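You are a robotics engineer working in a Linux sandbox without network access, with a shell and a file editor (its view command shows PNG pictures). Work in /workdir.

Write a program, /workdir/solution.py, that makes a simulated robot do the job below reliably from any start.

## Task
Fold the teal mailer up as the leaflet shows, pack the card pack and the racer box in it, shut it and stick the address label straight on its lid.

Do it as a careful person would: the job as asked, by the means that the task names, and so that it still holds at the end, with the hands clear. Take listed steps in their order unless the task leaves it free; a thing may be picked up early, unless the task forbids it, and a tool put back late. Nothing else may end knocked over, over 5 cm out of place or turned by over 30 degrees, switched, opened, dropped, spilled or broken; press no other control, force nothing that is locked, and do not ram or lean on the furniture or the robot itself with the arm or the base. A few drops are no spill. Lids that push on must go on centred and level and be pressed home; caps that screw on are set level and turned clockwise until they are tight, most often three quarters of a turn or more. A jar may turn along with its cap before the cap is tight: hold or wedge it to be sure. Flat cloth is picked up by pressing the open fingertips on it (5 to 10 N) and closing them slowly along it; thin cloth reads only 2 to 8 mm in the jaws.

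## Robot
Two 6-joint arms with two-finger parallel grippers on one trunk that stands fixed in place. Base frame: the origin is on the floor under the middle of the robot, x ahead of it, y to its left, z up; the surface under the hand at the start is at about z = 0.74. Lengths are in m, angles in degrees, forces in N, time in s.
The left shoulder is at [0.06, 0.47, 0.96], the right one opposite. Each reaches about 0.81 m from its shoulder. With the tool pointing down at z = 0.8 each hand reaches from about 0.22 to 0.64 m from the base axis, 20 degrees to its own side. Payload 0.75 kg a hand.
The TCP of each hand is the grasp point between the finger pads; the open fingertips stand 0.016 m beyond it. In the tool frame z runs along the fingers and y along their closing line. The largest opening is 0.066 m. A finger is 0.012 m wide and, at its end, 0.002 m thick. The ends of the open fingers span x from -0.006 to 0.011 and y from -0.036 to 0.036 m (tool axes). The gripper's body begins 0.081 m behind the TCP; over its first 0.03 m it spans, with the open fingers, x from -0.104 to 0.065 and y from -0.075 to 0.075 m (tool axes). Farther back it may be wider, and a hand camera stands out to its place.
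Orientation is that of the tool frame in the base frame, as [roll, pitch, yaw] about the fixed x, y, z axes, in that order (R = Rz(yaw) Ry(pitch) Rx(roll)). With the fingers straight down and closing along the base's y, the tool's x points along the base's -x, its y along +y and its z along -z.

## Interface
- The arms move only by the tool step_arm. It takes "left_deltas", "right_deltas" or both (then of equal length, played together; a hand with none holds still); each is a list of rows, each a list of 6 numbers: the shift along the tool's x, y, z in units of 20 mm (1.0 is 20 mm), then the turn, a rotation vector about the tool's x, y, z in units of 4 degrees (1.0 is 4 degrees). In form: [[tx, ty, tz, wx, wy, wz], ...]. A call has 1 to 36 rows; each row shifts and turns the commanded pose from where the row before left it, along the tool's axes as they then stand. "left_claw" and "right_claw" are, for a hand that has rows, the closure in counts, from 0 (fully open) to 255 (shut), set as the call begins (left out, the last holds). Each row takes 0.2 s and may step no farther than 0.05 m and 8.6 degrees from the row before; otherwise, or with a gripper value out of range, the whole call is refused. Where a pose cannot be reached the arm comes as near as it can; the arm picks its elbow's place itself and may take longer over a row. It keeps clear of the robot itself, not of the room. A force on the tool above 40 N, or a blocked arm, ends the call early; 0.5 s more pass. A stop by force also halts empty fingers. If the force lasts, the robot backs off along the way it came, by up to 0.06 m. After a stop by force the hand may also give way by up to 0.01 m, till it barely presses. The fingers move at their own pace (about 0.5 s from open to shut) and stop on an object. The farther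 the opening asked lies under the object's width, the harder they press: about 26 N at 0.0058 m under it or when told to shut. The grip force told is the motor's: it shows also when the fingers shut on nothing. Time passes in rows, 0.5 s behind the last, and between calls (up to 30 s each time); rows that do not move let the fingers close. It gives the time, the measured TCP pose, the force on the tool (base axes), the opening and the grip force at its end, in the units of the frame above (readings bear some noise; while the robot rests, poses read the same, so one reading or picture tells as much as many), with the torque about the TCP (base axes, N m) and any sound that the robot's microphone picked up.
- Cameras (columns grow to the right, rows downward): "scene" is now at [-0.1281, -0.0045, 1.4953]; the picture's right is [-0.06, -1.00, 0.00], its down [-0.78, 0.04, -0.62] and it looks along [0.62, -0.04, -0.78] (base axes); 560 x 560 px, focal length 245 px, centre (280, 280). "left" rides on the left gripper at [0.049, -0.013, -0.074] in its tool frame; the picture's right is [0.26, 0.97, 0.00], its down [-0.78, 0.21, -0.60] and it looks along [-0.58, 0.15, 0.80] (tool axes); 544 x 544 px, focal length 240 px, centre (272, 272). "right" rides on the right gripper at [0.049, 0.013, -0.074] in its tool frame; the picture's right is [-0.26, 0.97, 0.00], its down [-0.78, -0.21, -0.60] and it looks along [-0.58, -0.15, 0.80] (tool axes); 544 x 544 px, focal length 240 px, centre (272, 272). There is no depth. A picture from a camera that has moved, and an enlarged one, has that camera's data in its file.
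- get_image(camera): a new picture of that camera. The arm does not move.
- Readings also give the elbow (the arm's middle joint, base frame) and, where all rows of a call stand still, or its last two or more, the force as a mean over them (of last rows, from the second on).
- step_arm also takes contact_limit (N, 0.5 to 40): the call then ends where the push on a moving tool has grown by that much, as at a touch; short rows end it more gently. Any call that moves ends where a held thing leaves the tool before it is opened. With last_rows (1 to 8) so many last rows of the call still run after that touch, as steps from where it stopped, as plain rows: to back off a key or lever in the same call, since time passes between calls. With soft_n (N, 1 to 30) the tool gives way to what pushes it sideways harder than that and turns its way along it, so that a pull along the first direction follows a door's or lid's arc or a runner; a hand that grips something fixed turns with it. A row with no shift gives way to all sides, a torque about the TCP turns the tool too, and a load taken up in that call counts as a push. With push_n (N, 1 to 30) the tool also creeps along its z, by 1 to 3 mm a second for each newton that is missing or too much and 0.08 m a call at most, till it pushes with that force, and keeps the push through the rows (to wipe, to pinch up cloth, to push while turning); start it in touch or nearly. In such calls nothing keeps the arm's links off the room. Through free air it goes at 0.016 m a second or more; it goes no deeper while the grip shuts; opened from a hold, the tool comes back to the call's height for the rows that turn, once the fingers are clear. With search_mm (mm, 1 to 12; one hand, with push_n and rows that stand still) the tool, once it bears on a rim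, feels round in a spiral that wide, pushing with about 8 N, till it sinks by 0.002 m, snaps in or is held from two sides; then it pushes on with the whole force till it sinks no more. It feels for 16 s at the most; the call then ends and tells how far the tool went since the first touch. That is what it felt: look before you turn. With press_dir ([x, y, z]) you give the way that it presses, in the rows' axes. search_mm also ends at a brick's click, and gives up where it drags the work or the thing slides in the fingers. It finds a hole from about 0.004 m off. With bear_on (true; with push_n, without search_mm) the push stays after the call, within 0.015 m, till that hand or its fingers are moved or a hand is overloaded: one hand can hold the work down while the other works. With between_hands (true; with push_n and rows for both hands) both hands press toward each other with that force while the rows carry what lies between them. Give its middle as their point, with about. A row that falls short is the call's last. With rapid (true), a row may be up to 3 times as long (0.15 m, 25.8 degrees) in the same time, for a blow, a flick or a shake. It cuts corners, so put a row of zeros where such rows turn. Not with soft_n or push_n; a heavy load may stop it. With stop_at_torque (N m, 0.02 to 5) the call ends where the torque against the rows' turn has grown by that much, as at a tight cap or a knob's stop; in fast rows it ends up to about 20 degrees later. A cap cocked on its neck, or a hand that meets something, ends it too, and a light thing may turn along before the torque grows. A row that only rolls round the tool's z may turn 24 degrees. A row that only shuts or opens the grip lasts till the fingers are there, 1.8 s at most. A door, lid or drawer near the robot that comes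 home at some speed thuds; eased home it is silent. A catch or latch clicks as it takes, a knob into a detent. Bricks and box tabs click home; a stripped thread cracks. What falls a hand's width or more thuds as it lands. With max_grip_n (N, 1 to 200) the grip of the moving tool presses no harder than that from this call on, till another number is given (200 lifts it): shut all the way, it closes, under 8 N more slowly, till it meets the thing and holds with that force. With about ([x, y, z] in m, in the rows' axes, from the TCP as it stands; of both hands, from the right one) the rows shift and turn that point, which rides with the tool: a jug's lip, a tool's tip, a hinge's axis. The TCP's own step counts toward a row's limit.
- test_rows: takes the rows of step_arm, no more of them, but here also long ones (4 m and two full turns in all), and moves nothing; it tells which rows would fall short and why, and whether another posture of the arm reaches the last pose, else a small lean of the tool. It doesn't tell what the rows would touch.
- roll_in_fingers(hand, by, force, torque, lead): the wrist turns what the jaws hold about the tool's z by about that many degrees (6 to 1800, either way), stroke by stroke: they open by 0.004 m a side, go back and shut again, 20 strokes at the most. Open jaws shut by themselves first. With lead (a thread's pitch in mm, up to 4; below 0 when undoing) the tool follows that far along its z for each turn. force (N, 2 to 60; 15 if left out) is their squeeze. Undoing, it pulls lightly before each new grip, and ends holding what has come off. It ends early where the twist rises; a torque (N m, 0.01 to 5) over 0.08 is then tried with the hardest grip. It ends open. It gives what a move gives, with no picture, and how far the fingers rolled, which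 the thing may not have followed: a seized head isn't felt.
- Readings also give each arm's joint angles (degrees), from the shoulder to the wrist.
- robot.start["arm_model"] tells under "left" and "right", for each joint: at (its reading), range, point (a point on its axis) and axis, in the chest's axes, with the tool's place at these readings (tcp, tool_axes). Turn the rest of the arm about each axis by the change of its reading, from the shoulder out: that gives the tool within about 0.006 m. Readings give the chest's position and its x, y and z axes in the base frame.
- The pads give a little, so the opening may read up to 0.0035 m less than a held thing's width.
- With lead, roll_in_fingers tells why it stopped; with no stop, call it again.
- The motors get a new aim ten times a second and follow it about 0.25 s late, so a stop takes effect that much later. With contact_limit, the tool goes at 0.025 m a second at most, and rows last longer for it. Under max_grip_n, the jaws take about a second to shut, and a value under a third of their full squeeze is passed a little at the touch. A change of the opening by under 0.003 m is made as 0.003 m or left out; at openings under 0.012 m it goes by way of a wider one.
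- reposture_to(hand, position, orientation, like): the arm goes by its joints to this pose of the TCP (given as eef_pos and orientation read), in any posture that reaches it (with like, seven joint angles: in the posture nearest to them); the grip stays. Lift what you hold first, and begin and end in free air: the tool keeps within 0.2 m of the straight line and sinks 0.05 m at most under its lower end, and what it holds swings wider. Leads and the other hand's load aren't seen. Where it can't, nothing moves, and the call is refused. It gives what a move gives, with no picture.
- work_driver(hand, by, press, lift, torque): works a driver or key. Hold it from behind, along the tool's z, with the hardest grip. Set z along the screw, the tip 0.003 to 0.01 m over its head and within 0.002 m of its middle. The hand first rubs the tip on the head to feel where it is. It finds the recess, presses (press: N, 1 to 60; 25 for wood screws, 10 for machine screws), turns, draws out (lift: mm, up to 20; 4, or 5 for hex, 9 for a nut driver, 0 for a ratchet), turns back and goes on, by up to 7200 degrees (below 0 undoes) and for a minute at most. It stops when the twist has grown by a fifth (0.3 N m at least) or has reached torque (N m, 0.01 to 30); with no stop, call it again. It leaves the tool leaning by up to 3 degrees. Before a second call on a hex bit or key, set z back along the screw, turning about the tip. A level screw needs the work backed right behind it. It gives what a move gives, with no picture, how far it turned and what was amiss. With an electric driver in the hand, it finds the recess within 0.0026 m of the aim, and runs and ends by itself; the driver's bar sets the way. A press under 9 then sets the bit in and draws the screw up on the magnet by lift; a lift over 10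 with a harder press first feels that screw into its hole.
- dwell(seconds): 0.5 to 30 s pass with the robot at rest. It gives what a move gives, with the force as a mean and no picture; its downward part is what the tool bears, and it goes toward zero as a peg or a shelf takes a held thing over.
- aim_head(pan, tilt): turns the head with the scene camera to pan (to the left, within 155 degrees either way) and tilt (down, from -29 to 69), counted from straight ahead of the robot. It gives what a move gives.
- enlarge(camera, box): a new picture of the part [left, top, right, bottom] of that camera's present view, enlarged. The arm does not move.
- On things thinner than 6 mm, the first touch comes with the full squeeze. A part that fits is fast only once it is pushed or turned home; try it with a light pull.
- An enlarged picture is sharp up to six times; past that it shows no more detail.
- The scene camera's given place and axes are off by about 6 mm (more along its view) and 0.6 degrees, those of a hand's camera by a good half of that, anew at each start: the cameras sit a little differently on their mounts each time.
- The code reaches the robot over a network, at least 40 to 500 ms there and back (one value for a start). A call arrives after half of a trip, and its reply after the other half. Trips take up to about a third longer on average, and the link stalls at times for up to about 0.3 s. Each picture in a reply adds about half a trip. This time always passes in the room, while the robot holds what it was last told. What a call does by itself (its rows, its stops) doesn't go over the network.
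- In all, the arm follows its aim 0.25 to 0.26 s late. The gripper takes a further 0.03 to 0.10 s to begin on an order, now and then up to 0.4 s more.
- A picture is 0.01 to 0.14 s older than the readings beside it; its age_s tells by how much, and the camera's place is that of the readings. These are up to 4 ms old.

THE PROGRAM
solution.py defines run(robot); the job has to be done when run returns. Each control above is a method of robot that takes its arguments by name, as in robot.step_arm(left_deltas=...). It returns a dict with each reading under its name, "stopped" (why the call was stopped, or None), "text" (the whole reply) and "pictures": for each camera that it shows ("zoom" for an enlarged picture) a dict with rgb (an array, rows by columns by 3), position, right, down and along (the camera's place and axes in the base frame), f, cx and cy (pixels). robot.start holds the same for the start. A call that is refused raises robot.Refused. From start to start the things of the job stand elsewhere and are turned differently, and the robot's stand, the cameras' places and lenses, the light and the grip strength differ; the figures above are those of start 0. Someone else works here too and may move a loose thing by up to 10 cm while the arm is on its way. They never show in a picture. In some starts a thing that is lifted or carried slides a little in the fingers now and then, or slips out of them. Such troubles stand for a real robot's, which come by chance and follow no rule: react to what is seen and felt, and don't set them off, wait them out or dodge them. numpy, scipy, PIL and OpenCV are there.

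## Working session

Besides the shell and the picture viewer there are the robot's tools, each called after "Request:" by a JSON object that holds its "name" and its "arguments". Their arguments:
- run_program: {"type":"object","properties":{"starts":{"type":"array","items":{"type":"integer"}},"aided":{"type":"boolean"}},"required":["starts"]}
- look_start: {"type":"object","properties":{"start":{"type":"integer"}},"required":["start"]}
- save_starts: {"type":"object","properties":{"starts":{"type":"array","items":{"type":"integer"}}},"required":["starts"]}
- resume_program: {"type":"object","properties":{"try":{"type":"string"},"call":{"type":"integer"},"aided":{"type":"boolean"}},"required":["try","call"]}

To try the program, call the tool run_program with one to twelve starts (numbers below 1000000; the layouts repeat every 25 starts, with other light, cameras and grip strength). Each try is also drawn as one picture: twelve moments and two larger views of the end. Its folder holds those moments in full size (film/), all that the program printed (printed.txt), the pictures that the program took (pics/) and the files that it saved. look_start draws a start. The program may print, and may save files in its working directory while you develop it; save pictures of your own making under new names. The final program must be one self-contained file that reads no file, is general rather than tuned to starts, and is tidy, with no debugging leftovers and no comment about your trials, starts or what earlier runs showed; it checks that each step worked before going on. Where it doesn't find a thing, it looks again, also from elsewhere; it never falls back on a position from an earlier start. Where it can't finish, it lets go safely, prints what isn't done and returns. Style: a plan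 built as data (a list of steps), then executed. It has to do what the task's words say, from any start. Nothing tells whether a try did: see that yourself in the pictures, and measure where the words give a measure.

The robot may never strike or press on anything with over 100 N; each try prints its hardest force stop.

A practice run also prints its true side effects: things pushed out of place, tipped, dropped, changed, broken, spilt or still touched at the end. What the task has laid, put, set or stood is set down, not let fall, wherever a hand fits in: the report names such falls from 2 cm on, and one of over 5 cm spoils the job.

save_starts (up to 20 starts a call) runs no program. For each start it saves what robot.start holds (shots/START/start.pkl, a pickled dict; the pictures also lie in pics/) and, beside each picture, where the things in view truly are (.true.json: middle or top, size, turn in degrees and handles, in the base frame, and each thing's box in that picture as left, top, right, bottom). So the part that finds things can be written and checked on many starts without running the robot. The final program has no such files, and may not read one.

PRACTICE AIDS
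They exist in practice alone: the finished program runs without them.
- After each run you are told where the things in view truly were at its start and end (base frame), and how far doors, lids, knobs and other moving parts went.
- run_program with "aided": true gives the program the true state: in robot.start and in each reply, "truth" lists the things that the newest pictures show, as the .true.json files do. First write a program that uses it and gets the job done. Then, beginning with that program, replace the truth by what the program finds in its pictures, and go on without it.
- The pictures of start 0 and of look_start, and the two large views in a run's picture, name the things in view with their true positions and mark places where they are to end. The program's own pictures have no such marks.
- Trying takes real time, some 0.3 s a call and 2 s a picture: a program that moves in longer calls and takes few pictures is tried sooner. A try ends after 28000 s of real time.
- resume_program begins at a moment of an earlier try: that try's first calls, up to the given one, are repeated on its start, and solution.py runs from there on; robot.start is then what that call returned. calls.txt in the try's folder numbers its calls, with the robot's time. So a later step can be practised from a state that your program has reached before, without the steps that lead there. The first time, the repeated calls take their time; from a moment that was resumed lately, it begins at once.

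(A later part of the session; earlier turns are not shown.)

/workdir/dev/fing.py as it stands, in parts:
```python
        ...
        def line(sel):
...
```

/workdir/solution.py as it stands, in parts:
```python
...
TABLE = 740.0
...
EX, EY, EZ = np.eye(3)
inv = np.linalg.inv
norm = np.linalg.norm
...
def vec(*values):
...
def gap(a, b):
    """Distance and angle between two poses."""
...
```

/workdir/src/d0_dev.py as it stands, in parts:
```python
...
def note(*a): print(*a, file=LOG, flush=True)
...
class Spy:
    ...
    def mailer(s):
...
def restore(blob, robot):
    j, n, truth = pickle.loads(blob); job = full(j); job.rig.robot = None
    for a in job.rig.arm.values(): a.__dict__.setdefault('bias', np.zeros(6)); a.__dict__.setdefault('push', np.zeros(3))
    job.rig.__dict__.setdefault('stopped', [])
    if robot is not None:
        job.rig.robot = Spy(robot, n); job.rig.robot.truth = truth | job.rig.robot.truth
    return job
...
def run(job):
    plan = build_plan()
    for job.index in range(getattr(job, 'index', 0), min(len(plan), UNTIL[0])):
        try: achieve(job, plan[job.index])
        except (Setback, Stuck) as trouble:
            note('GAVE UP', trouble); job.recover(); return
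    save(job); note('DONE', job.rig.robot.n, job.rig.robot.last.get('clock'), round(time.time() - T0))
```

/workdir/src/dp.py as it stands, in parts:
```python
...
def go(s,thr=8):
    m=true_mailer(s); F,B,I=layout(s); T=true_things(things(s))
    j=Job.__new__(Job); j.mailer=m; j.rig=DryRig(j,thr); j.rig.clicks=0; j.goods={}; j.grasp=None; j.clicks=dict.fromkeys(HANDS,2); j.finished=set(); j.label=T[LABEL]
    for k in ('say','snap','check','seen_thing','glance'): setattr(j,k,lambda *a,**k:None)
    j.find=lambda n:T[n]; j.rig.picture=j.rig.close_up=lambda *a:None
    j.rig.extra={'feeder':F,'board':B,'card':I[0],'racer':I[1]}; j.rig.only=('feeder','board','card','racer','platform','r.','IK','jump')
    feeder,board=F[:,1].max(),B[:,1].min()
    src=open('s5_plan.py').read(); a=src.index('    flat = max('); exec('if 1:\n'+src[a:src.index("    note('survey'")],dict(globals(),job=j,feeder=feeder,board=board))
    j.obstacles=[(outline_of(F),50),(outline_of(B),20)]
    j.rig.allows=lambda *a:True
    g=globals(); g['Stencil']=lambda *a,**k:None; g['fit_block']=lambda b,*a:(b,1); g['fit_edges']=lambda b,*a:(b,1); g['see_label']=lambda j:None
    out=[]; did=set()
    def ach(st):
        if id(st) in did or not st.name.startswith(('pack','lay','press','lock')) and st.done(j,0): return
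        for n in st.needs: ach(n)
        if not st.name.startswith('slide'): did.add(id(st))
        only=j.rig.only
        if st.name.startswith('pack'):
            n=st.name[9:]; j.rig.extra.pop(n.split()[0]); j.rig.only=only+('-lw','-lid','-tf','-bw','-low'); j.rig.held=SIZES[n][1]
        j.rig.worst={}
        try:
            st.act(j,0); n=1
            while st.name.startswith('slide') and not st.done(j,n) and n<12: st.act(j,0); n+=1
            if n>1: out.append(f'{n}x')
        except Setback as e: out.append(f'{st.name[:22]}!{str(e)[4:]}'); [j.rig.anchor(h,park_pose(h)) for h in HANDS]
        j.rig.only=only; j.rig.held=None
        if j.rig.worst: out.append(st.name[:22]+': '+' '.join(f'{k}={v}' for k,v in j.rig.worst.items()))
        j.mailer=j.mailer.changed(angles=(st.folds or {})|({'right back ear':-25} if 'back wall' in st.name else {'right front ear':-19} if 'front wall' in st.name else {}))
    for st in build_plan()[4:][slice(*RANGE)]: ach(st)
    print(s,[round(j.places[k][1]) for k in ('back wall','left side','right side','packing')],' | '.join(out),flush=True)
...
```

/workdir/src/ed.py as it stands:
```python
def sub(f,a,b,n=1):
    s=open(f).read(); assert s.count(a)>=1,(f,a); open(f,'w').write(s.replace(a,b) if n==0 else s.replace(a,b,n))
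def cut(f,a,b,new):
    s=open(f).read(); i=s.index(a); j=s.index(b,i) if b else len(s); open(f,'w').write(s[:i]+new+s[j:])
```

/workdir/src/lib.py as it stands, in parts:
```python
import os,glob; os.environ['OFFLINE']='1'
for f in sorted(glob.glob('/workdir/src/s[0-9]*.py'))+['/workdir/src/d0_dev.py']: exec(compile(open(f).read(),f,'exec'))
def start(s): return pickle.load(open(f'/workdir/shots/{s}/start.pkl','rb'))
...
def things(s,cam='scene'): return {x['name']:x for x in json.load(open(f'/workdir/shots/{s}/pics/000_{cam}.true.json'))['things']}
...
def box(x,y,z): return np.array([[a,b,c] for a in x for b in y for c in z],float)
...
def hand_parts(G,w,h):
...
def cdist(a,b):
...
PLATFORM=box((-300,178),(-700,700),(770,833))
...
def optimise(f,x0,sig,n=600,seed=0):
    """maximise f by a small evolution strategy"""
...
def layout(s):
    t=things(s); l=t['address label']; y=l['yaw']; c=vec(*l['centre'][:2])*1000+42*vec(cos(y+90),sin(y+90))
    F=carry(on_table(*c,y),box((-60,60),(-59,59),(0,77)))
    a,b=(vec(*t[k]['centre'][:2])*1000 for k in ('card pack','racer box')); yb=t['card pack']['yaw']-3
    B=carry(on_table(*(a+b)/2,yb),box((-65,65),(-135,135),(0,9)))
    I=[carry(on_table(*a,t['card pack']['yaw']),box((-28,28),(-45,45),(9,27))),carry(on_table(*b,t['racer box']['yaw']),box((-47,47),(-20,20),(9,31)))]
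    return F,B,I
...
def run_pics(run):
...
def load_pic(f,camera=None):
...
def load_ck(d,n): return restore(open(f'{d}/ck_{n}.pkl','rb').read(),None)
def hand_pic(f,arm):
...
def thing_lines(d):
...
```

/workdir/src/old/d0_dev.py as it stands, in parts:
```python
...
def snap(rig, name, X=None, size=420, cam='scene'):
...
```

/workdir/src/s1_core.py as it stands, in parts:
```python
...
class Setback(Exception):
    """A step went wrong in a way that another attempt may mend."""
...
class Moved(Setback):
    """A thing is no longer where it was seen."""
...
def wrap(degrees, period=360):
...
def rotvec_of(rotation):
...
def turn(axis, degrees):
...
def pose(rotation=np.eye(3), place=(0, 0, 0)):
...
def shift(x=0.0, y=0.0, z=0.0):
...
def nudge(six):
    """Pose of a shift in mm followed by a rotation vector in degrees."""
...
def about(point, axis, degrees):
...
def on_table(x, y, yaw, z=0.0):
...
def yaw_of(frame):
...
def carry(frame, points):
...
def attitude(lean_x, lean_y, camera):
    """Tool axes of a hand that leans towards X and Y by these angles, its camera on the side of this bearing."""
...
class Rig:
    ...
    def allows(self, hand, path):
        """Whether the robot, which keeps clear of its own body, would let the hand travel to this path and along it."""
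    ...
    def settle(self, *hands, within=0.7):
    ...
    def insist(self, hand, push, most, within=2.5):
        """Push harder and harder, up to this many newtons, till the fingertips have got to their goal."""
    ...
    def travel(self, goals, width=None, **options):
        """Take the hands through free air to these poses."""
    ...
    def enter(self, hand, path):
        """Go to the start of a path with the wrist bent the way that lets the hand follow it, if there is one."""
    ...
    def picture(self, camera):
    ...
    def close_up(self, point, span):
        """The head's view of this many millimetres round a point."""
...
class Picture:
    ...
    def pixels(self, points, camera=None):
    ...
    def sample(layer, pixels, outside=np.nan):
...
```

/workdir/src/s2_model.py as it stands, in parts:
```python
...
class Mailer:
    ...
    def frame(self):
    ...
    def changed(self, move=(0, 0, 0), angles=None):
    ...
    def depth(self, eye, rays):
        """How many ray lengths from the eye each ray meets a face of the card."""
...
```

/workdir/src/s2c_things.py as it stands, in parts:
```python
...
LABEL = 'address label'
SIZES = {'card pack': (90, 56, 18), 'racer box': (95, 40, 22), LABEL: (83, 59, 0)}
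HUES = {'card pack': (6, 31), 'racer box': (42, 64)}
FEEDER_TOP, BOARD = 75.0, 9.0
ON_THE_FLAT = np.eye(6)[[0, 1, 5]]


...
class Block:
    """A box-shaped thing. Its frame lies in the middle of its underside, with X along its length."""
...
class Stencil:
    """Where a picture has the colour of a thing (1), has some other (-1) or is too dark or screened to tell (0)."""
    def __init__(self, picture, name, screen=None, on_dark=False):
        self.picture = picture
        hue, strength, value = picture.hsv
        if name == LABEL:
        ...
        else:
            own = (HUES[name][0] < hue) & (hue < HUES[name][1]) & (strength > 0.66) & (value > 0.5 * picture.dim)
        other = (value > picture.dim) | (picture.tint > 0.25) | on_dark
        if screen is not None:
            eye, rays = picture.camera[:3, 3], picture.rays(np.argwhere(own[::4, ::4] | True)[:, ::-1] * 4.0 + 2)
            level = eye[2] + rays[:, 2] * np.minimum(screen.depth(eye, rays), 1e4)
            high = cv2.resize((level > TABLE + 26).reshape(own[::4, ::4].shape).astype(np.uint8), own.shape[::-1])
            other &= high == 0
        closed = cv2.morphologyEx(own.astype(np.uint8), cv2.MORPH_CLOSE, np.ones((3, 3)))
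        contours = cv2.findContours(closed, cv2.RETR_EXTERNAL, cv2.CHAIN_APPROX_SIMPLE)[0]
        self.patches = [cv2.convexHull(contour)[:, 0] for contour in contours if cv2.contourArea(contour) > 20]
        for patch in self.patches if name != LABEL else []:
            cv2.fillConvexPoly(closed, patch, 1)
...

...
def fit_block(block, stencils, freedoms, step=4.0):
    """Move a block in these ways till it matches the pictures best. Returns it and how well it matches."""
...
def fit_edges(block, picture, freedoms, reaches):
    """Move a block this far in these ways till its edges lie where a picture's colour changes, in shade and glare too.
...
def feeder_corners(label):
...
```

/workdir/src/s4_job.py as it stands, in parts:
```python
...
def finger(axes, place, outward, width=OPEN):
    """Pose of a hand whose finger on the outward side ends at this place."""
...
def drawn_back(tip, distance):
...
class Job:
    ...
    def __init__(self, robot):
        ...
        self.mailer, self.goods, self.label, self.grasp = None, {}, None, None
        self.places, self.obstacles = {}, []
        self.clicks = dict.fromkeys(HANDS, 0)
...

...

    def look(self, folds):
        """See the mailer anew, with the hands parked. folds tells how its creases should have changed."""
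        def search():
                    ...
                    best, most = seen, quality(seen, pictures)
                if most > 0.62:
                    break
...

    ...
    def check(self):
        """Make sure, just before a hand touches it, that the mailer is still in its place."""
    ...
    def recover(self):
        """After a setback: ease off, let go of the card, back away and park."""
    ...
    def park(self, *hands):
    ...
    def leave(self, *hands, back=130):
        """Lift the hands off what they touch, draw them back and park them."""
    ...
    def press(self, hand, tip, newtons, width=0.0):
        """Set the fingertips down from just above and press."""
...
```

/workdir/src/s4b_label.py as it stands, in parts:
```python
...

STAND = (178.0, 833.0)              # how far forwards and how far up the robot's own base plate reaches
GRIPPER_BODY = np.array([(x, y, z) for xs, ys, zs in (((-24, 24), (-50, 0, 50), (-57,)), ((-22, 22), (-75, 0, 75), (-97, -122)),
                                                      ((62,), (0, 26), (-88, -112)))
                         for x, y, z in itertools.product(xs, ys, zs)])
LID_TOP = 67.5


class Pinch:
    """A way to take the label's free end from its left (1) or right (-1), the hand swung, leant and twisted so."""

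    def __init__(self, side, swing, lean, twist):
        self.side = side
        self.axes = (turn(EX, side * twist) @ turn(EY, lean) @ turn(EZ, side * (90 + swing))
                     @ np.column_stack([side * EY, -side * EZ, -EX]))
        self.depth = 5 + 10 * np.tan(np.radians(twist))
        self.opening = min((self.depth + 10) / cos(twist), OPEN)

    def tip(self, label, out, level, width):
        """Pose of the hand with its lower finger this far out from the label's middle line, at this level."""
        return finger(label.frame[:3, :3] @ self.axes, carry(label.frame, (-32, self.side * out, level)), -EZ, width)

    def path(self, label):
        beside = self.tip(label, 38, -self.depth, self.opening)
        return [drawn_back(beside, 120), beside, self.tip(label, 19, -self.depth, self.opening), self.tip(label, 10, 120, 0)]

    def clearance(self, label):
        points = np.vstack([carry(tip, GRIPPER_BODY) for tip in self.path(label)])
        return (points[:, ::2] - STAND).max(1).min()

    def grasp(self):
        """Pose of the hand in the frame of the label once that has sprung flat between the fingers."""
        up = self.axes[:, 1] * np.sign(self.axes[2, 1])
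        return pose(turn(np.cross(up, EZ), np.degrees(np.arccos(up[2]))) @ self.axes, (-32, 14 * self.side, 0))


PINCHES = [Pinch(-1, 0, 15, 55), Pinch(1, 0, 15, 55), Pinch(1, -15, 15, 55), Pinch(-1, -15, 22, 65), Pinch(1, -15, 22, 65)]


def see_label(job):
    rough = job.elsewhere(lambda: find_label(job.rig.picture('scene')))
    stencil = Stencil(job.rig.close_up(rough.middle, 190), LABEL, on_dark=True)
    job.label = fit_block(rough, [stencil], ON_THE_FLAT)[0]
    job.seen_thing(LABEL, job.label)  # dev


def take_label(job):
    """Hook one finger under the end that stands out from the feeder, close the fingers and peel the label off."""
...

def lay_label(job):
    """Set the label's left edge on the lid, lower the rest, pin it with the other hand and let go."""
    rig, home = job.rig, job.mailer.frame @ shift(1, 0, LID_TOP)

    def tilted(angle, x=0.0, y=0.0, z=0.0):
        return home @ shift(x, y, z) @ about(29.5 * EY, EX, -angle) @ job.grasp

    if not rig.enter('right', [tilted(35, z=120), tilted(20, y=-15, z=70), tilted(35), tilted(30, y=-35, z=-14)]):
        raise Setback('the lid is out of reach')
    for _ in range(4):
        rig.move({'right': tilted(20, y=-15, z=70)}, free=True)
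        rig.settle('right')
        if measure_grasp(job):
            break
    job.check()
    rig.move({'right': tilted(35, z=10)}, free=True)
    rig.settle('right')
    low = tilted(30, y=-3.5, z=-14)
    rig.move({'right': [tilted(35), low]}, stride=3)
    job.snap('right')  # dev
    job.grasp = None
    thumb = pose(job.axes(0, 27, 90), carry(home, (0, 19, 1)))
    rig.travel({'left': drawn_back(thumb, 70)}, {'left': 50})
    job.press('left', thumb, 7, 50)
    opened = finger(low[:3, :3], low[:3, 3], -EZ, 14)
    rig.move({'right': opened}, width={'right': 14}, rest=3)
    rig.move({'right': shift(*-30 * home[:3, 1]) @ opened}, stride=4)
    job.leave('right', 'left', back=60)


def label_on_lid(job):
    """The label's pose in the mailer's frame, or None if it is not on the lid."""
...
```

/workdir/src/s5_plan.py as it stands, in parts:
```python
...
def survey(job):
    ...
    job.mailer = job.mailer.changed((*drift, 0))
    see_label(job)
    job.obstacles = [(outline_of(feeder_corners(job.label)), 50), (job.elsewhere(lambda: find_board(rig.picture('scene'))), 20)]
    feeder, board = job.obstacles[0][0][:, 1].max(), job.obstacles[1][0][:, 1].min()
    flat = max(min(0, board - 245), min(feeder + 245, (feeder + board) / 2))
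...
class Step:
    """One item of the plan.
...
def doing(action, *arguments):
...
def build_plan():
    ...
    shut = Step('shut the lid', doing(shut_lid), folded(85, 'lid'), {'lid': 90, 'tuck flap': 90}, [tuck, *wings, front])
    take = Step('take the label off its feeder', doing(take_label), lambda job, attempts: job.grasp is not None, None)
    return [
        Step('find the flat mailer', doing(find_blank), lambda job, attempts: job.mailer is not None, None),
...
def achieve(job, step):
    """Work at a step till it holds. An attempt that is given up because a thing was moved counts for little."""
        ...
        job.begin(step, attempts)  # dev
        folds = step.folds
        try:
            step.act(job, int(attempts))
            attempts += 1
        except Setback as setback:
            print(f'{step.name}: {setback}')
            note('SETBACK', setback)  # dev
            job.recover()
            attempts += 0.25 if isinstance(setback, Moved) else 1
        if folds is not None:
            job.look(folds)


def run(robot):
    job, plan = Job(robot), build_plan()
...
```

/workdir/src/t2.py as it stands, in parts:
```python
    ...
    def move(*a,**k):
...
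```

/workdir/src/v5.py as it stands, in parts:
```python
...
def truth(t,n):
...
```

```bash
cd /workdir/src; PYTHONPATH=. python3 - <<'E'
from ed import *
sub('s2c_things.py','''        other = (value > picture.dim) | (picture.tint > 0.25) | on_dark
        if screen is not None:
            eye, rays = picture.camera[:3, 3], picture.rays(np.argwhere(own[::4, ::4] | True)[:, ::-1] * 4.0 + 2)
            level = eye[2] + rays[:, 2] * np.minimum(screen.depth(eye, rays), 1e4)
            high = cv2.resize((level > TABLE + 26).reshape(own[::4, ::4].shape).astype(np.uint8), own.shape[::-1])
            other &= high == 0
''','''        eye, rays = picture.camera[:3, 3], picture.rays(np.argwhere(own[::4, ::4] | True)[:, ::-1] * 4.0 + 2)
        hidden = eye[0] + rays[:, 0] * (STAND[1] - eye[2]) / np.minimum(rays[:, 2], -0.05) < STAND[0] + 5
        if screen is not None:
            hidden |= eye[2] + rays[:, 2] * np.minimum(screen.depth(eye, rays), 1e4) > TABLE + 26
        hidden = cv2.resize(hidden.reshape(own[::4, ::4].shape).astype(np.uint8), own.shape[::-1])
        other = ((value > picture.dim) | (picture.tint > 0.25) | on_dark) & (hidden == 0)
''')
sub('s4b_label.py','''STAND = (178.0, 833.0)              # how far forwards and how far up the robot's own base plate reaches
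''','')
sub('s2c_things.py','''FEEDER_TOP, BOARD = 75.0, 9.0
''','''FEEDER_TOP, BOARD = 75.0, 9.0
STAND = (178.0, 833.0)              # how far forwards and how far up the robot's own base plate reaches
''')
E
cat > t3.py <<'E'
from lib import *
import sys
for d in sorted(glob.glob('/workdir/runs/08[2-5]*')):
    if not os.path.exists(d+'/log.txt'): continue
    L=list(thing_lines(d)); name=os.path.basename(d)
    try: _,P=run_pics(name)
    except Exception as e: continue
    for ck,call,what,pos,yaw,err,eyaw,more in L:
        if what!='addre' or abs(pos[2]-815)>0.5 or not os.path.exists(f'{d}/ck_{ck}.pkl'): continue
        f=P.get(call) or P.get(call-1); job=load_ck(d,ck); truth=Block(on_table(*(pos-err)[:2],yaw-eyaw,75),SIZES[LABEL])
        kind=f.split('_')[-1][:-4]
        def e(b): return f"{(b.frame-truth.frame)[:2,3].round(1)} {wrap(yaw_of(b.frame)-yaw_of(truth.frame)):.1f}"
        if kind=='zoom':
            if call<100: continue
            p=load_pic(f); p.camera=p.camera@job.rig.head
            g=Block(on_table(*pos[:2]+2,yaw+2,75),SIZES[LABEL]); b,m=fit_block(g,[Stencil(p,LABEL,on_dark=True)],ON_THE_FLAT); b2,m2=fit_edges(b,p,ON_THE_FLAT,vec(6,6,4)); last=b
            print(name[:3],name[-2:],call,'head old',err[:2],eyaw,'new',e(b),round(m,2),'edges',e(b2),round(m2,2))
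        else:
            p=hand_pic(f,job.rig.arm['right']); b2,m2=fit_edges(last,p,ON_THE_FLAT,vec(8,8,4))
            bad=[fit_edges(Block(last.frame@shift(*s),last.size),p,ON_THE_FLAT,vec(8,8,4))[1] for s in ((25,0),(0,25),(-20,-20))]
            print(name[:3],name[-2:],call,'   hand old',err[:2],eyaw,'edges',e(b2),round(m2,2),np.round(bad,2))
E
OMP_NUM_THREADS=1 python3 t3.py | sed -E 's/\.([] ])/\1/g; s/ +/ /g; s/\[ /[/g'
```

```text
082 13 919 head old [1.6 -0.7] 0.4 new [1.3 -0.5] 0.6 0.98 edges [0.6 -0.4] 0.4 0.71
082 13 926 hand old [0.5 0.6] 0.8 edges [1.5 0.2] 0.9 0.77 [0.54 0.47 0.29]
084 35 800 head old [3.2 -1.1] -0.5 new [3.1 -0.9] -0.5 0.98 edges [4 -0.8] -0.6 0.68
084 35 807 hand old [2.8 0.3] 0.3 edges [2.9 -0.1] 0.2 0.63 [0.47 0.44 0.23]
084 44 922 head old [1.7 0.3] 0.3 new [1.5 -0.1] 0.0 0.98 edges [0.7 0.1] 0.0 0.7
084 44 928 hand old [1.8 2.7] 1.7 edges [2.1 1.8] 0.9 0.76 [0.51 0.45 0.23]
084 47 952 head old [1.2 -0.8] -0.9 new [1.2 -1.2] -1.4 0.98 edges [1.4 -1.2] -1.0 0.72
084 47 959 hand old [0.3 0.3] -0.3 edges [1.2 -0.2] -0.1 0.77 [0.51 0.45 0.26]
085 28 773 head old [-0.3 0.2] -0.4 new [0.1 0.3] -0.2 0.98 edges [-0.8 0.5] -0.3 0.7
085 28 780 hand old [-1 0.8] -0.5 edges [-0.7 0.6] -0.1 0.73 [0.54 0.43 0.34]
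085 29 763 head old [1.9 -0.5] -0.6 new [1.7 -0.1] -0.9 0.99 edges [1.9 0.1] -0.6 0.84
085 29 769 hand old [1.5 1.2] 0.3 edges [1 0.6] -0.2 0.68 [0.51 0.51 0.32]
085 33 812 head old [4.3 -0 ] 0.2 new [3.9 0.1] 0.7 0.95 edges [3.6 0.4] 0.5 0.85
085 33 817 hand old [4.9 0.6] -0.0 edges [3.4 0.6] 0.2 0.91 [0.55 0.43 0.41]
085 33 855 head old [7.2 1.3] 0.4 new [4.6 1.2] 0.3 0.79 edges [3.2 1.1] 0.6 0.76
085 33 860 hand old [11.7 2.8] 1.0 edges [3.3 1.1] 0.9 0.71 [0.46 0.43 0.43]
085 33 865 head old [6.9 1.3] 0.5 new [3.4 1 ] 0.5 0.82 edges [3.9 1.1] 0.7 0.75
085 33 870 hand old [12.5 2.9] 1.1 edges [3.3 1.1] 1.0 0.71 [0.48 0.44 0.4 ]
085 33 875 head old [6.8 1.2] 0.6 new [5.8 1.1] 1.7 0.78 edges [3.9 1 ] 0.8 0.76
085 33 880 hand old [11.7 2.6] 0.4 edges [3.5 1.8] 1.3 0.73 [0.48 0.43 0.36]
085 34 792 head old [-0.1 -0.4] 0.0 new [-0.5 0.1] -0.2 0.98 edges [-1.7 0.8] -0.2 0.72
085 34 799 hand old [0.4 1.1] 0.3 edges [0.1 0.2] 0.4 0.65 [0.48 0.43 0.25]
085 37 836 head old [1.4 -0.3] 0.1 new [1.7 -0 ] 0.1 0.98 edges [2.3 -0.3] -0.1 0.7
085 37 842 hand old [1.4 -0.5] -0.3 edges [2 0.3] 0.7 0.83 [0.58 0.5 0.34]
085 41 824 head old [3 -0.5] -0.2 new [2.7 -0.8] -0.1 0.99 edges [2.8 -0.8] -0.1 0.84
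085 41 829 hand old [2.9 0.6] 0.3 edges [1.7 0 ] -0.1 0.65 [0.48 0.47 0.33]
```

```bash
cd /workdir/src; cat > t4.py <<'E'
from lib import *
ims=[]
for name,ck,call,g in (('085_start33',853,859,(228,-476,8)),('085_start37',834,842,(234,-412,-23)),('085_start28',771,780,(263,-349,-11))):
    d,P=run_pics(name); job=load_ck(d,ck); p=hand_pic(P[call],job.rig.arm['right'])
    b,m=fit_edges(Block(on_table(*g,75),SIZES[LABEL]),p,ON_THE_FLAT,vec(8,8,4))
    x,y=np.meshgrid(np.arange(30,-60,-0.25),np.arange(70,-70,-0.25),indexing='ij')
    px=p.pixels(carry(b.frame,np.stack([x,y,0*x],-1)))
    im=np.stack([p.sample(p.rgb[...,k],px,0) for k in (2,1,0)],-1); im=(255*(im/255)**0.55).astype(np.uint8).copy()
    for v in (-17.5,-25,-32): cv2.line(im,(0,int((30-v)*4)),(25,int((30-v)*4)),(0,0,255),1); cv2.line(im,(535,int((30-v)*4)),(560,int((30-v)*4)),(0,0,255),1)
    for v in (-59,-45,45,59): cv2.line(im,(int((70-v)*4),340),(int((70-v)*4),360),(0,255,255),1)
    ims.append(im)
cv2.imwrite('/workdir/v/a.png',np.hstack(ims))
E
python3 t4.py
```

```text
(no output)
```

View /workdir/v/a.png

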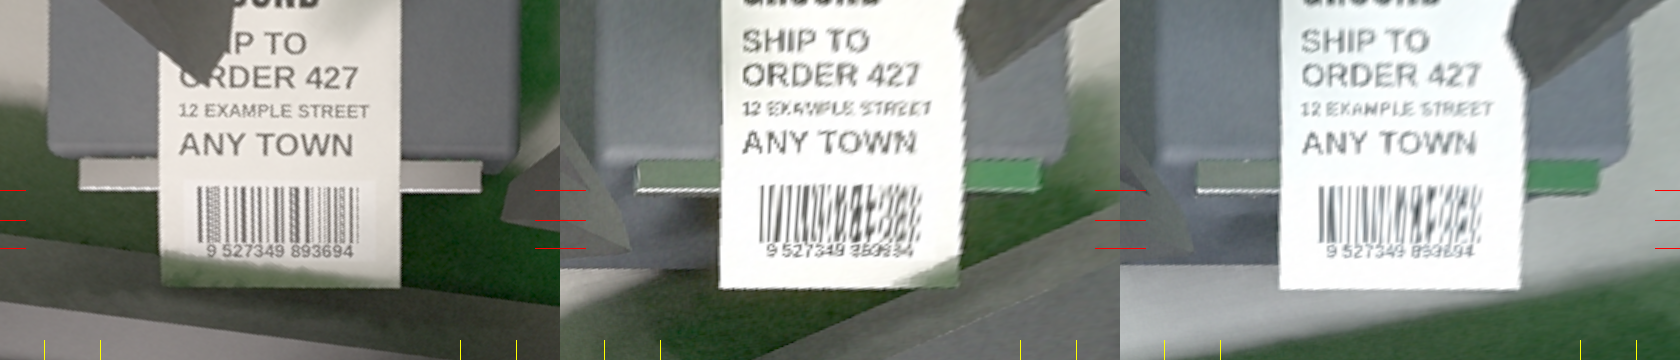

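```bash
cd /workdir/src; cat > t4.py <<'E'
from lib import *
lab=Block(on_table(300,-400,0,75),SIZES[LABEL])
bar=carry(lab.frame,box((-17.5,-10),(-50,50),(-4,0))); body=carry(lab.frame,box((-10,101),(-59,59),(-75,0)))
def clear(p,dx=0):
    out={}
    keys=[(38,-p.depth,p.opening),(28,-p.depth,p.opening),(19,-p.depth,p.opening),(18,2,p.opening),(18,3,0)]
    for o,l,w in keys:
        t=shift(dx)@p.tip(lab,o,l,w)
        for k,v in hand_parts(t,w,'right').items():
            for n,b in (('bar',bar),('body',body)):
                c=cdist(v,b)
                if c<12: out[k+n]=round(min(out.get(k+n,99),c),1)
    return out
if __name__=='__main__':
  for i,p in enumerate(PINCHES): print(i,round(p.depth),round(p.opening),clear(p),clear(p,-3))
E
python3 t4.py
```

```text
0 19 51 {'f+bar': 8.2, 'f+body': 8.9, 'f-bar': 1.0, 'f-body': 8.0} {'f+bar': 8.2, 'f+body': 10.4, 'f-bar': 3.8, 'f-body': 10.7}
1 19 51 {'f+bar': 1.0, 'f+body': 8.0, 'f-bar': 8.2, 'f-body': 8.9} {'f+bar': 3.8, 'f+body': 10.7, 'f-bar': 8.2, 'f-body': 10.4}
2 19 51 {'f+bar': 0.0, 'f+body': 0.0, 'f-bar': 7.0, 'f-body': 7.9} {'f+bar': 0.0, 'f+body': 0.0, 'f-bar': 7.0, 'f-body': 9.7}
3 26 66 {'f+bar': 0.5, 'f+body': 0.0, 'f-bar': 0.0, 'f-body': 0.0} {'f+bar': 0.0, 'f+body': 0.0, 'f-bar': 0.0, 'f-body': 0.0}
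4 26 66 {'f+bar': 0.0, 'f+body': 0.0, 'f-bar': 0.5, 'f-body': 0.0} {'f+bar': 0.0, 'f+body': 0.0, 'f-bar': 0.0, 'f-body': 0.0}
```

```bash
cd /workdir/src; cat > t5.py <<'E'
from lib import *
lab=Block(on_table(300,-400,0,75),SIZES[LABEL])
def parts(l): return carry(l.frame,box((-17.5,-10),(-50,50),(-4,0))),carry(l.frame,box((-10,101),(-59,59),(-75,0)))
def poses(l,side,swing,roll,twist,depth,out,xl):
    axes=turn(EX, side * twist) @ turn(EY, roll) @ turn(EZ, side * (90 + swing)) @ np.column_stack([side * EY, -side * EZ, -EX])
    w=min((depth+9)/abs(axes[2,1]),66)
    return [(finger(l.frame[:3,:3]@axes,carry(l.frame,(x,side*o,z)),-EZ,ww),ww) for x,o,z,ww in ((xl,37,-depth,w),(xl,out,-depth,w),((xl-32)/2,(out+18)/2,-depth/2+1,w),(-32,18,2,w),(-32,18,3,0))]
def F(*p):
    P=parts(lab); return min(cdist(v,b) for t,w in poses(lab,*p)[:3] for k,v in hand_parts(t,w,'right').items() for b in P)
def S(l,*p):
    r=[(cdist(v,PLATFORM),k) for t,w in poses(l,*p) for k,v in hand_parts(t,w,'right').items()]; return min(r)
L={}
for s in range(25):
    t=things(s)['address label']; L[s]=Block(on_table(t['centre'][0]*1000,t['centre'][1]*1000,t['yaw']+90,75),SIZES[LABEL])
hard=[s for s in L if L[s].frame[0,3]<275]
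if __name__=='__main__':
  print({s:(round(L[s].frame[0,3]),round(yaw_of(L[s].frame))) for s in hard})
  for twist,depth,out in ((55,19,19),(55,14,22),(45,12,22),(65,18,23)):
    for roll in (0,15):
      for swing in (0,-10,-20):
        for xl in np.arange(-30,-50,-1.0):
            if F(-1,swing,roll,twist,depth,out,xl)>=4: break
        r=[[S(L[s],side,swing,roll,twist,depth,out,xl) for s in hard] for side in (-1,1)]
        print(twist,depth,roll,swing,'xl',xl,' '.join(f'{a[0]:.0f}/{b[0]:.0f}' for a,b in zip(*r)),r[0][hard.index(8)][1])
E
OMP_NUM_THREADS=1 python3 t5.py
```

```text
{2: (252, 4), 3: (267, -10), 4: (254, 6), 5: (227, -23), 8: (227, -2), 12: (230, -23), 14: (251, 2), 15: (246, 7), 17: (268, -1), 20: (258, -34)}
55 19 0 0 xl -39.0 14/3 8/34 19/2 0/0 0/0 0/1 10/5 12/0 22/25 0/29 f-
55 19 0 -10 xl -46.0 19/7 13/34 22/6 0/0 0/0 0/0 15/10 13/0 28/31 0/25 f+
55 19 0 -20 xl -49.0 18/16 21/32 20/14 0/0 0/0 0/0 18/17 12/5 35/35 0/23 f+
55 19 15 0 xl -36.0 12/2 8/35 17/1 0/13 0/0 0/16 9/4 10/0 21/24 0/43 f-
55 19 15 -10 xl -43.0 16/5 12/39 21/4 0/8 0/0 0/11 13/7 14/0 25/28 0/38 f-
55 19 15 -20 xl -49.0 21/9 15/39 24/8 0/3 0/0 0/6 17/11 16/0 30/33 0/34 f-
55 14 0 0 xl -37.0 18/6 12/37 22/5 0/3 0/0 0/6 14/8 16/0 26/28 0/36 f-
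55 14 0 -10 xl -43.0 23/11 17/38 26/10 0/0 0/0 0/2 19/13 18/2 32/35 0/33 f+
55 14 0 -20 xl -49.0 19/16 22/34 21/15 0/0 0/0 0/0 18/17 13/5 35/36 0/28 f+
55 14 15 0 xl -34.0 16/6 12/38 20/6 0/17 0/0 0/20 13/8 14/0 25/27 0/49 f-
55 14 15 -10 xl -40.0 20/10 16/43 25/9 0/13 0/0 0/16 17/12 18/1 29/32 0/44 f-
55 14 15 -20 xl -49.0 21/10 16/39 24/9 0/5 0/0 0/8 18/12 17/0 30/33 0/38 f-
45 12 0 0 xl -37.0 15/2 4/25 21/1 0/9 0/0 0/12 11/5 14/0 23/24 0/44 f-
45 12 0 -10 xl -47.0 18/5 10/34 23/4 0/1 0/0 0/4 14/8 15/0 26/29 0/36 f+
45 12 0 -20 xl -49.0 20/15 20/36 22/14 0/0 0/0 0/2 19/17 14/4 35/36 0/35 f+
45 12 15 0 xl -35.0 12/0 1/37 18/0 0/19 0/0 0/22 6/1 12/0 16/21 0/53 f-
45 12 15 -10 xl -43.0 17/1 1/41 22/0 0/12 0/0 0/15 13/5 15/0 24/28 0/47 f-
45 12 15 -20 xl -49.0 21/9 11/39 24/7 0/7 0/0 0/10 17/11 17/0 30/33 0/42 f-
65 18 0 0 xl -36.0 20/10 16/38 24/9 0/0 0/0 0/0 16/11 18/1 29/31 0/23 f-
65 18 0 -10 xl -43.0 22/13 20/34 23/13 0/0 0/0 0/0 20/15 14/4 33/35 0/19 f+
65 18 0 -20 xl -49.0 17/16 24/29 18/16 0/0 0/0 0/0 18/17 10/7 35/35 0/15 f+
65 18 15 0 xl -34.0 17/9 15/38 21/8 0/13 0/0 0/16 14/10 15/0 26/29 0/39 f-
65 18 15 -10 xl -40.0 21/12 19/43 25/11 0/9 0/0 0/12 18/13 18/3 31/33 0/36 f-
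65 18 15 -20 xl -48.0 22/12 20/40 25/12 0/2 0/0 0/5 19/14 18/3 32/34 0/30 f-
```

```bash
cd /workdir/src; cat > t6.py <<'E'
from t5 import *
def fparts(G,w):
    P=hand_parts(G,w,'right')
    f1=np.vstack([box((-a,a),(i,o),(z,)) for z,a,i,o in ((0,5.5,0,2.5),(-57,24,4,12),(-70,28,5,14))])+[0,w/2,0]
    f2=np.vstack([box((-a,a),(i,o),(z,)) for z,a,i,o in ((0,4,0,2.5),(-57,13,4,25),(-97,21,7,26))])+[0,w/2,0]
    P.update({'f+':carry(G,f1),'f-':carry(G,f1*[1,-1,1]),'g+':carry(G,f2),'g-':carry(G,f2*[1,-1,1])}); return P
def both(l,side,swing,roll,twist,xl,ins=6,margin=3):
    depth=margin+ins*np.tan(np.radians(twist)); T=poses(l,side,swing,roll,twist,depth,29.5-ins,xl)
    X=l.frame[:3,0]*12; P=[p+X for p in parts(l)]; PL=PLATFORM-(12,0,0)
    H=[fparts(t,w) for t,w in T]
    low='f-' if T[0][0][2,1]>0 else 'f+'
    f=min(cdist(v,b) for h in H[:3] for k,v in h.items() if k[1]==low[1] and len(k)==2 for b in P)-12
    o=min(cdist(v,b) for h in H[:3] for k,v in h.items() if not(k[1]==low[1] and len(k)==2) for b in parts(l))
    s=min(cdist(v,PL) for h in H for k,v in h.items())-12
    return f,s,o,depth
for ins in (6,8):
  for side in (-1,1):
    for twist in (45,55,65):
        def f(x):
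            a=both(L[8],side,x[0],x[1],twist,x[2],ins); return min(a[0],a[1],a[2]-2)-0.02*abs(x[0])-0.02*abs(x[1])
        b=optimise(f,(-10,15,-38),(8,10,3),200); print(ins,side,twist,b[1].round(),np.round(both(L[8],side,*b[1][:2],twist,b[1][2],ins),1))
E
OMP_NUM_THREADS=1 python3 t6.py
```

```text
6 -1 45 [-15.  -7. -39.] [-0.9 -0.2 20.5  9. ]
6 -1 55 [-11.  -0. -37.] [-0.3 -0.4 16.1 11.6]
6 -1 65 [ -8.  -7. -35.] [-0.4  0.  20.7 15.9]
6 1 45 [-13.  -1. -41.] [ 0.9  0.8 19.5  9. ]
6 1 55 [-12.  -2. -40.] [ 1.8  1.6 19.5 11.6]
6 1 65 [-10.   2. -38.] [ 1.4  1.1 15.2 15.9]
8 -1 45 [-14.  -7. -39.] [-1.5 -1.  21.1 11. ]
8 -1 55 [-11.  -5. -38.] [-1.1 -1.  20.3 14.4]
8 -1 65 [-10.   2. -37.] [-2.2 -2.1 13.5 20.2]
8 1 45 [ -7.  -8. -36.] [ 0.   0.7 19.3 11. ]
8 1 55 [ -9.  10. -37.] [-0.2  0.  10.5 14.4]
8 1 65 [-12.   6. -40.] [-0.5 -0.5 12.2 20.2]
```

```bash
cd /workdir/src; PYTHONPATH=. python3 - <<'E'
from ed import *
cut('s4b_label.py','GRIPPER_BODY =','def see_label','''LID_TOP = 67.5
FINGERS = np.array([(x * (5.5 + 0.325 * z), y * (25 + 0.39 * z), -z) for x in (-1, 1) for y in (-1, 1) for z in range(0, 71, 5)])


class Pinch:
    """The way to take the label's free end from its left (1) or its right (-1). The hand slopes down at it."""

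    DEPTH, OPENING = 16.0, 45.0

    def __init__(self, label, side):
        self.label, self.side = label, side
        self.axes = turn(EX, 55 * side) @ turn(EY, 15) @ np.column_stack([-EX, -side * EZ, -side * EY])

    def tip(self, out, level, width):
        """Pose of the hand with its lower finger this far out from the label's middle line, at this level.

        The deeper the finger, the wider it is beside the feeder's bar, and the farther it keeps from that.
        """
        spot = carry(self.label.frame, (-32 + 0.22 * min(level, 0), self.side * out, level))
        return finger(self.label.frame[:3, :3] @ self.axes, spot, -EZ, width)

    def path(self):
        beside = self.tip(38, -self.DEPTH, self.OPENING)
        return [drawn_back(beside, 120), beside, self.tip(21, -self.DEPTH, self.OPENING), self.tip(10, 120, 0)]

    def clearance(self):
        """How near the fingers come to the robot's base plate."""
        return min((carry(tip, FINGERS)[:, ::2] - STAND).max(1).min() for tip in self.path())

    def grasp(self):
        """Pose of the hand, coming from the right, in the frame of the label once that has sprung flat between the fingers."""
        up = self.axes[:, 1] * np.sign(self.axes[2, 1])
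        flat = turn(np.cross(up, EZ), np.degrees(np.arccos(up[2]))) @ self.axes
        return pose(turn(EZ, 90 + 90 * self.side)) @ pose(flat, (-32, 14 * self.side, 0))


def pinches(label):
    return sorted((Pinch(label, side) for side in (-1, 1)), key=lambda pinch: -min(pinch.clearance(), 10))


''')
cut('s4b_label.py','def take_label','def lay_label','''def label_is_free(job, attempts):
    """Whether the fingers fit between the feeder and the robot, or the feeder has been turned as far as it may be."""
    return pinches(job.label)[0].clearance() > 6 or abs(yaw_of(job.label.frame) - job.feeder_yaw) > 16


def turn_feeder(job):
    """Nudge the feeder's far end sideways, which swings one side of the label away from the robot."""
    see_label(job)
    rig, frame = job.rig, job.label.frame
    side = 1 if job.feeder_yaw < 0 else -1

    def at(out):
        return frame @ pose(attitude(0, 28 * side, 180), (86, side * out, -25))

    rig.travel({'right': drawn_back(at(72), 90)}, {'right': 0})
    rig.move({'right': at(70)}, stride=15, free=True)
    rig.move({'right': at(48)}, stride=3, force={'right': -6 * side * frame[:3, 1]}, rest=2)
    rig.insist('right', -6 * side * frame[:3, 1], 20)
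    rig.move({'right': at(72)}, stride=6)
    job.leave('right', back=90)
    see_label(job)


def take_label(job):
    """Hook one finger under the end that stands out from the feeder, close the fingers and peel the label off."""
    rig = job.rig
    see_label(job)
    pinch = next((way for way in pinches(job.label) if rig.enter('right', way.path()) and rig.allows('right', way.path())), None)
    if pinch is None:
        raise Setback('the label is out of reach')
    note('pinch', pinch.side, rig.arm['right'].flipped, [round(p.clearance()) for p in pinches(job.label)])  # dev
    rig.move({'right': drawn_back(pinch.path()[1], 35)}, width={'right': pinch.OPENING}, free=True)
    rig.settle('right')
    pinch.label, seen = fit_edges(job.label, rig.picture('right'), ON_THE_FLAT, vec(8, 8, 4))
    job.seen_thing(LABEL, pinch.label, seen, gap(pinch.label.frame, job.label.frame))  # dev
    if seen < 0.55:
        raise Moved('the label has been moved')
    rig.move({'right': pinch.path()[1:3]}, stride=6, free=True)
    job.snap('right')  # dev
    rig.move({'right': pinch.tip(18, 2, pinch.OPENING)}, stride=5)
    for width in pinch.OPENING * vec(0.6, 0.3, 0):
        rig.move({'right': pinch.tip(18, 3, width)}, width={'right': width}, rest=2)
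    job.snap('right')  # dev
    rig.move({'right': pinch.tip(10, 55, 0)}, stride=4)
    rig.move({'right': pinch.tip(10, 120, 0)}, stride=10)
    job.snap('right')  # dev
    job.grasp = pinch.grasp()
    job.park('right')


def measure_grasp(job):
    """See how the label lies between the fingers. Returns whether that is much as it was thought to."""
    guess = Block(job.rig.arm['right'].tip @ inv(job.grasp), SIZES[LABEL])
    stencil = Stencil(job.rig.close_up(guess.middle, 190), LABEL)
    seen = fit_block(guess, [stencil], np.eye(6)[[0, 1, 3, 5]])[0]
    seen, match = fit_block(seen, [stencil], np.eye(6)[[0, 1, 3, 4, 5]])
    offset = inv(guess.frame) @ seen.frame
    job.seen_thing(LABEL, seen, match, offset[:3, 3], np.degrees(rotvec_of(offset)))  # dev
    if match < 0.4 or max(gap(guess.frame, seen.frame)) > 40:
        job.grasp = None
        raise Setback('the label is not in the fingers')
    _, pitch, yaw = np.degrees(rotvec_of(offset))
    job.grasp = inv(nudge(vec(*offset[:2, 3], 0, 0, np.clip(pitch, -8, 8), yaw))) @ job.grasp
    return norm(offset[:2, 3]) < 3 and abs(yaw) < 1


def over(job, home, angle, y=0.0, z=0.0):
    """Pose of the hand that holds the label tilted about its left edge, this far from where it is to lie."""
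    return home @ shift(0, y, z) @ about(29.5 * EY, EX, -angle) @ job.grasp


def release_label(job, home):
    """Open the fingers and draw the lower one out from under the label."""
    opened = finger(job.rig.arm['right'].goal[:3, :3], job.rig.arm['right'].goal[:3, 3], -EZ, 14)
    job.grasp = None
    job.rig.move({'right': opened}, width={'right': 14}, rest=3)
    job.rig.move({'right': shift(*-30 * home[:3, 1]) @ opened}, stride=4)


def return_label(job):
    """Leave a label that cannot be used on top of its feeder."""
    home = on_table(*feeder_corners(job.label).mean(0)[:2], 0, FEEDER_TOP)
    if job.rig.enter('right', [over(job, home, 35, z=100), over(job, home, 30, z=-10)]):
        job.rig.move({'right': over(job, home, 30, z=-10)}, stride=8)
        release_label(job, home)


''')
cut('s4b_label.py','def lay_label','def label_on_lid','''def lay_label(job):
    """Set the label's left edge on the lid, lower the rest, pin it with the other hand and let go.

    The finger that is drawn out twists the label a little, so it is laid that much the other way.
    """
    rig, home = job.rig, job.mailer.frame @ pose(turn(EZ, 2.5 * np.sign(job.grasp[0, 3])), (0, 0, LID_TOP))
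    tilted = partial(over, job, home)
    if not rig.enter('right', [tilted(35, z=120), tilted(20, y=-15, z=70), tilted(35), tilted(30, y=-35, z=-14)]):
        raise Setback('the lid is out of reach')
    for _ in range(4):
        rig.move({'right': tilted(20, y=-15, z=70)}, free=True)
        rig.settle('right')
        if measure_grasp(job):
            break
    job.check()
    rig.move({'right': tilted(35, z=10)}, free=True)
    rig.settle('right')
    rig.move({'right': [tilted(35), tilted(30, y=-3.5, z=-14)]}, stride=3)
    job.snap('right')  # dev
    job.grasp = None
    thumb = pose(job.axes(0, 27, 90), carry(home, (0, 19, 1)))
    rig.travel({'left': drawn_back(thumb, 70)}, {'left': 50})
    job.press('left', thumb, 7, 50)
    release_label(job, home)
    job.leave('right', 'left', back=60)


''')
sub('s4_job.py',"self.places, self.obstacles = {}, []","self.places, self.obstacles, self.feeder_yaw = {}, [], 0.0")
sub('s5_plan.py',"    see_label(job)\n","    see_label(job)\n    job.feeder_yaw = yaw_of(job.label.frame)\n")
sub('s5_plan.py',"""    take = Step('take the label off its feeder', doing(take_label), lambda job, attempts: job.grasp is not None, None)
""","""    room = Step('make room for the fingers at the feeder', doing(turn_feeder), label_is_free, None)
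    take = Step('take the label off its feeder', doing(take_label), lambda job, attempts: job.grasp is not None, None, [room])
""")
sub('s5_plan.py',"""            job.recover()
            print(f'Stopped:""","""            let_go_of_all(job)
            print(f'Stopped:""")
sub('s5_plan.py',"""def run(robot):""","""def let_go_of_all(job):
    with suppress(Setback):
        if job.grasp is not None:
            return_label(job)
    with suppress(Setback):
        job.recover()


def run(robot):""")
sub('d0_dev.py',"note('GAVE UP', trouble); job.recover(); return","note('GAVE UP', trouble); let_go_of_all(job); return")
sub('d0_dev.py',"    job.rig.__dict__.setdefault('stopped', [])","    job.rig.__dict__.setdefault('stopped', []); job.__dict__.setdefault('feeder_yaw', job.label and yaw_of(job.label.frame))")
E
cat > t4.py <<'E'
from t5 import *
for side in (-1,1):
    p=Pinch(lab,side); old=(turn(EX, side * 55) @ turn(EY, 15) @ turn(EZ, side * 90) @ np.column_stack([side * EY, -side * EZ, -EX]))
    print(np.abs(p.axes-old).max(), [round(min(cdist(v,b) for v in hand_parts(p.tip(o,l,45),45,'right').values() for b in parts(lab)),1) for o,l in ((38,-16),(30,-16),(21,-16),(19.5,-7),(18,2))], carry(inv(lab.frame),(p.tip(38,-16,45)@shift(0,22.5*-side))[:3,3]).round(1))
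print({s:[(p.side,round(p.clearance())) for p in pinches(L[s])] for s in hard})
for a in (5,10,15,20): 
    l=Block(L[8].frame@about(6*EX,EZ,-a),SIZES[LABEL]); print(a,[(p.side,round(p.clearance())) for p in pinches(l)])
E
python3 t4.py
```

```text
5.914589856893349e-17 [7.5, 5.5, 5.5, 7.0, 9.0] [-23.9  -2.4   8.9]
5.914589856893349e-17 [7.5, 5.5, 5.5, 7.0, 9.0] [-23.9   2.4   8.9]
{2: [(-1, 11), (1, 4)], 3: [(1, 33), (-1, 8)], 4: [(-1, 14), (1, 3)], 5: [(1, 14), (-1, -18)], 8: [(1, -7), (-1, -9)], 12: [(1, 16), (-1, -18)], 14: [(-1, 8), (1, 5)], 15: [(-1, 9), (1, -2)], 17: [(-1, 18), (1, 21)], 20: [(1, 43), (-1, -8)]}
5 [(1, -4), (-1, -12)]
10 [(1, 1), (-1, -15)]
15 [(1, 6), (-1, -18)]
20 [(1, 14), (-1, -18)]
```

```bash
cd /workdir/src; PYTHONPATH=. python3 - <<'E'
from ed import *
sub('s4_job.py',"self.places, self.obstacles, self.feeder_yaw = {}, [], 0.0","self.places, self.obstacles = {}, []\n        self.feeder_yaw, self.finger_room = 0.0, 6.0")
sub('s4b_label.py',".clearance() > 6 or",".clearance() > job.finger_room or")
sub('s4b_label.py',"""        raise Setback('the label is out of reach')""","""        job.finger_room = pinches(job.label)[0].clearance() + 4
        raise Setback('the label is out of reach')""")
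sub('d0_dev.py',"job.__dict__.setdefault('feeder_yaw'","job.__dict__.setdefault('finger_room', 6.0); job.__dict__.setdefault('feeder_yaw'")
sub('s4_job.py','''    def look(self, folds):
        """See the mailer anew, with the hands parked. folds tells how its creases should have changed."""''','''    def look(self, folds, in_doubt=False):
        """See the mailer anew, with the hands parked. folds tells how its creases should have changed."""''')
sub('s4_job.py',"                if most > 0.62:","                if most > 0.62 and not (in_doubt and angles):")
sub('s5_plan.py',"""        folds = step.folds
        try:
            step.act(job, int(attempts))
            attempts += 1
""","""        in_doubt = False
        try:
            step.act(job, int(attempts))
            attempts += 1
""")
sub('s5_plan.py',"""            attempts += 0.25 if isinstance(setback, Moved) else 1
        if folds is not None:
            job.look(folds)
""","""            attempts += 0.25 if isinstance(setback, Moved) else 1
            in_doubt = True
        if step.folds is not None:
            job.look(step.folds, in_doubt)
""")
E
cat > p2.py <<'E'
SNAP[0]=True; MOST[0]=4
@guarded
def run(job):
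    plan = build_plan(); R=job.rig.robot
    for s in plan[:4]: achieve(job,s)
    def fd(): x=R.truth['label feeder']; note('FEEDER',x['centre'],x['yaw'],x.get('tilt'))
    fd(); take=plan[-2].needs[1]
    achieve(job,take); job.rig.picture('scene'); fd()
    home = job.mailer.frame @ shift(60,0,LID_TOP); home=on_table(392,20,0,LID_TOP); tilted=partial(over,job,home)
    note('enter',job.rig.enter('right', [tilted(35, z=120), tilted(20, y=-15, z=70), tilted(35), tilted(30, y=-35, z=-14)]),job.rig.arm['right'].flipped)
    for _ in range(3):
        job.rig.move({'right': tilted(20, y=-15, z=70)}, free=True); job.rig.settle('right')
        if measure_grasp(job): break
    job.park('right'); let_go_of_all(job); job.rig.picture('scene'); fd(); job.snap('right',job.label.middle); note(R.truth[LABEL])
E
python3 mk.py p2.py
```

```text
built
```

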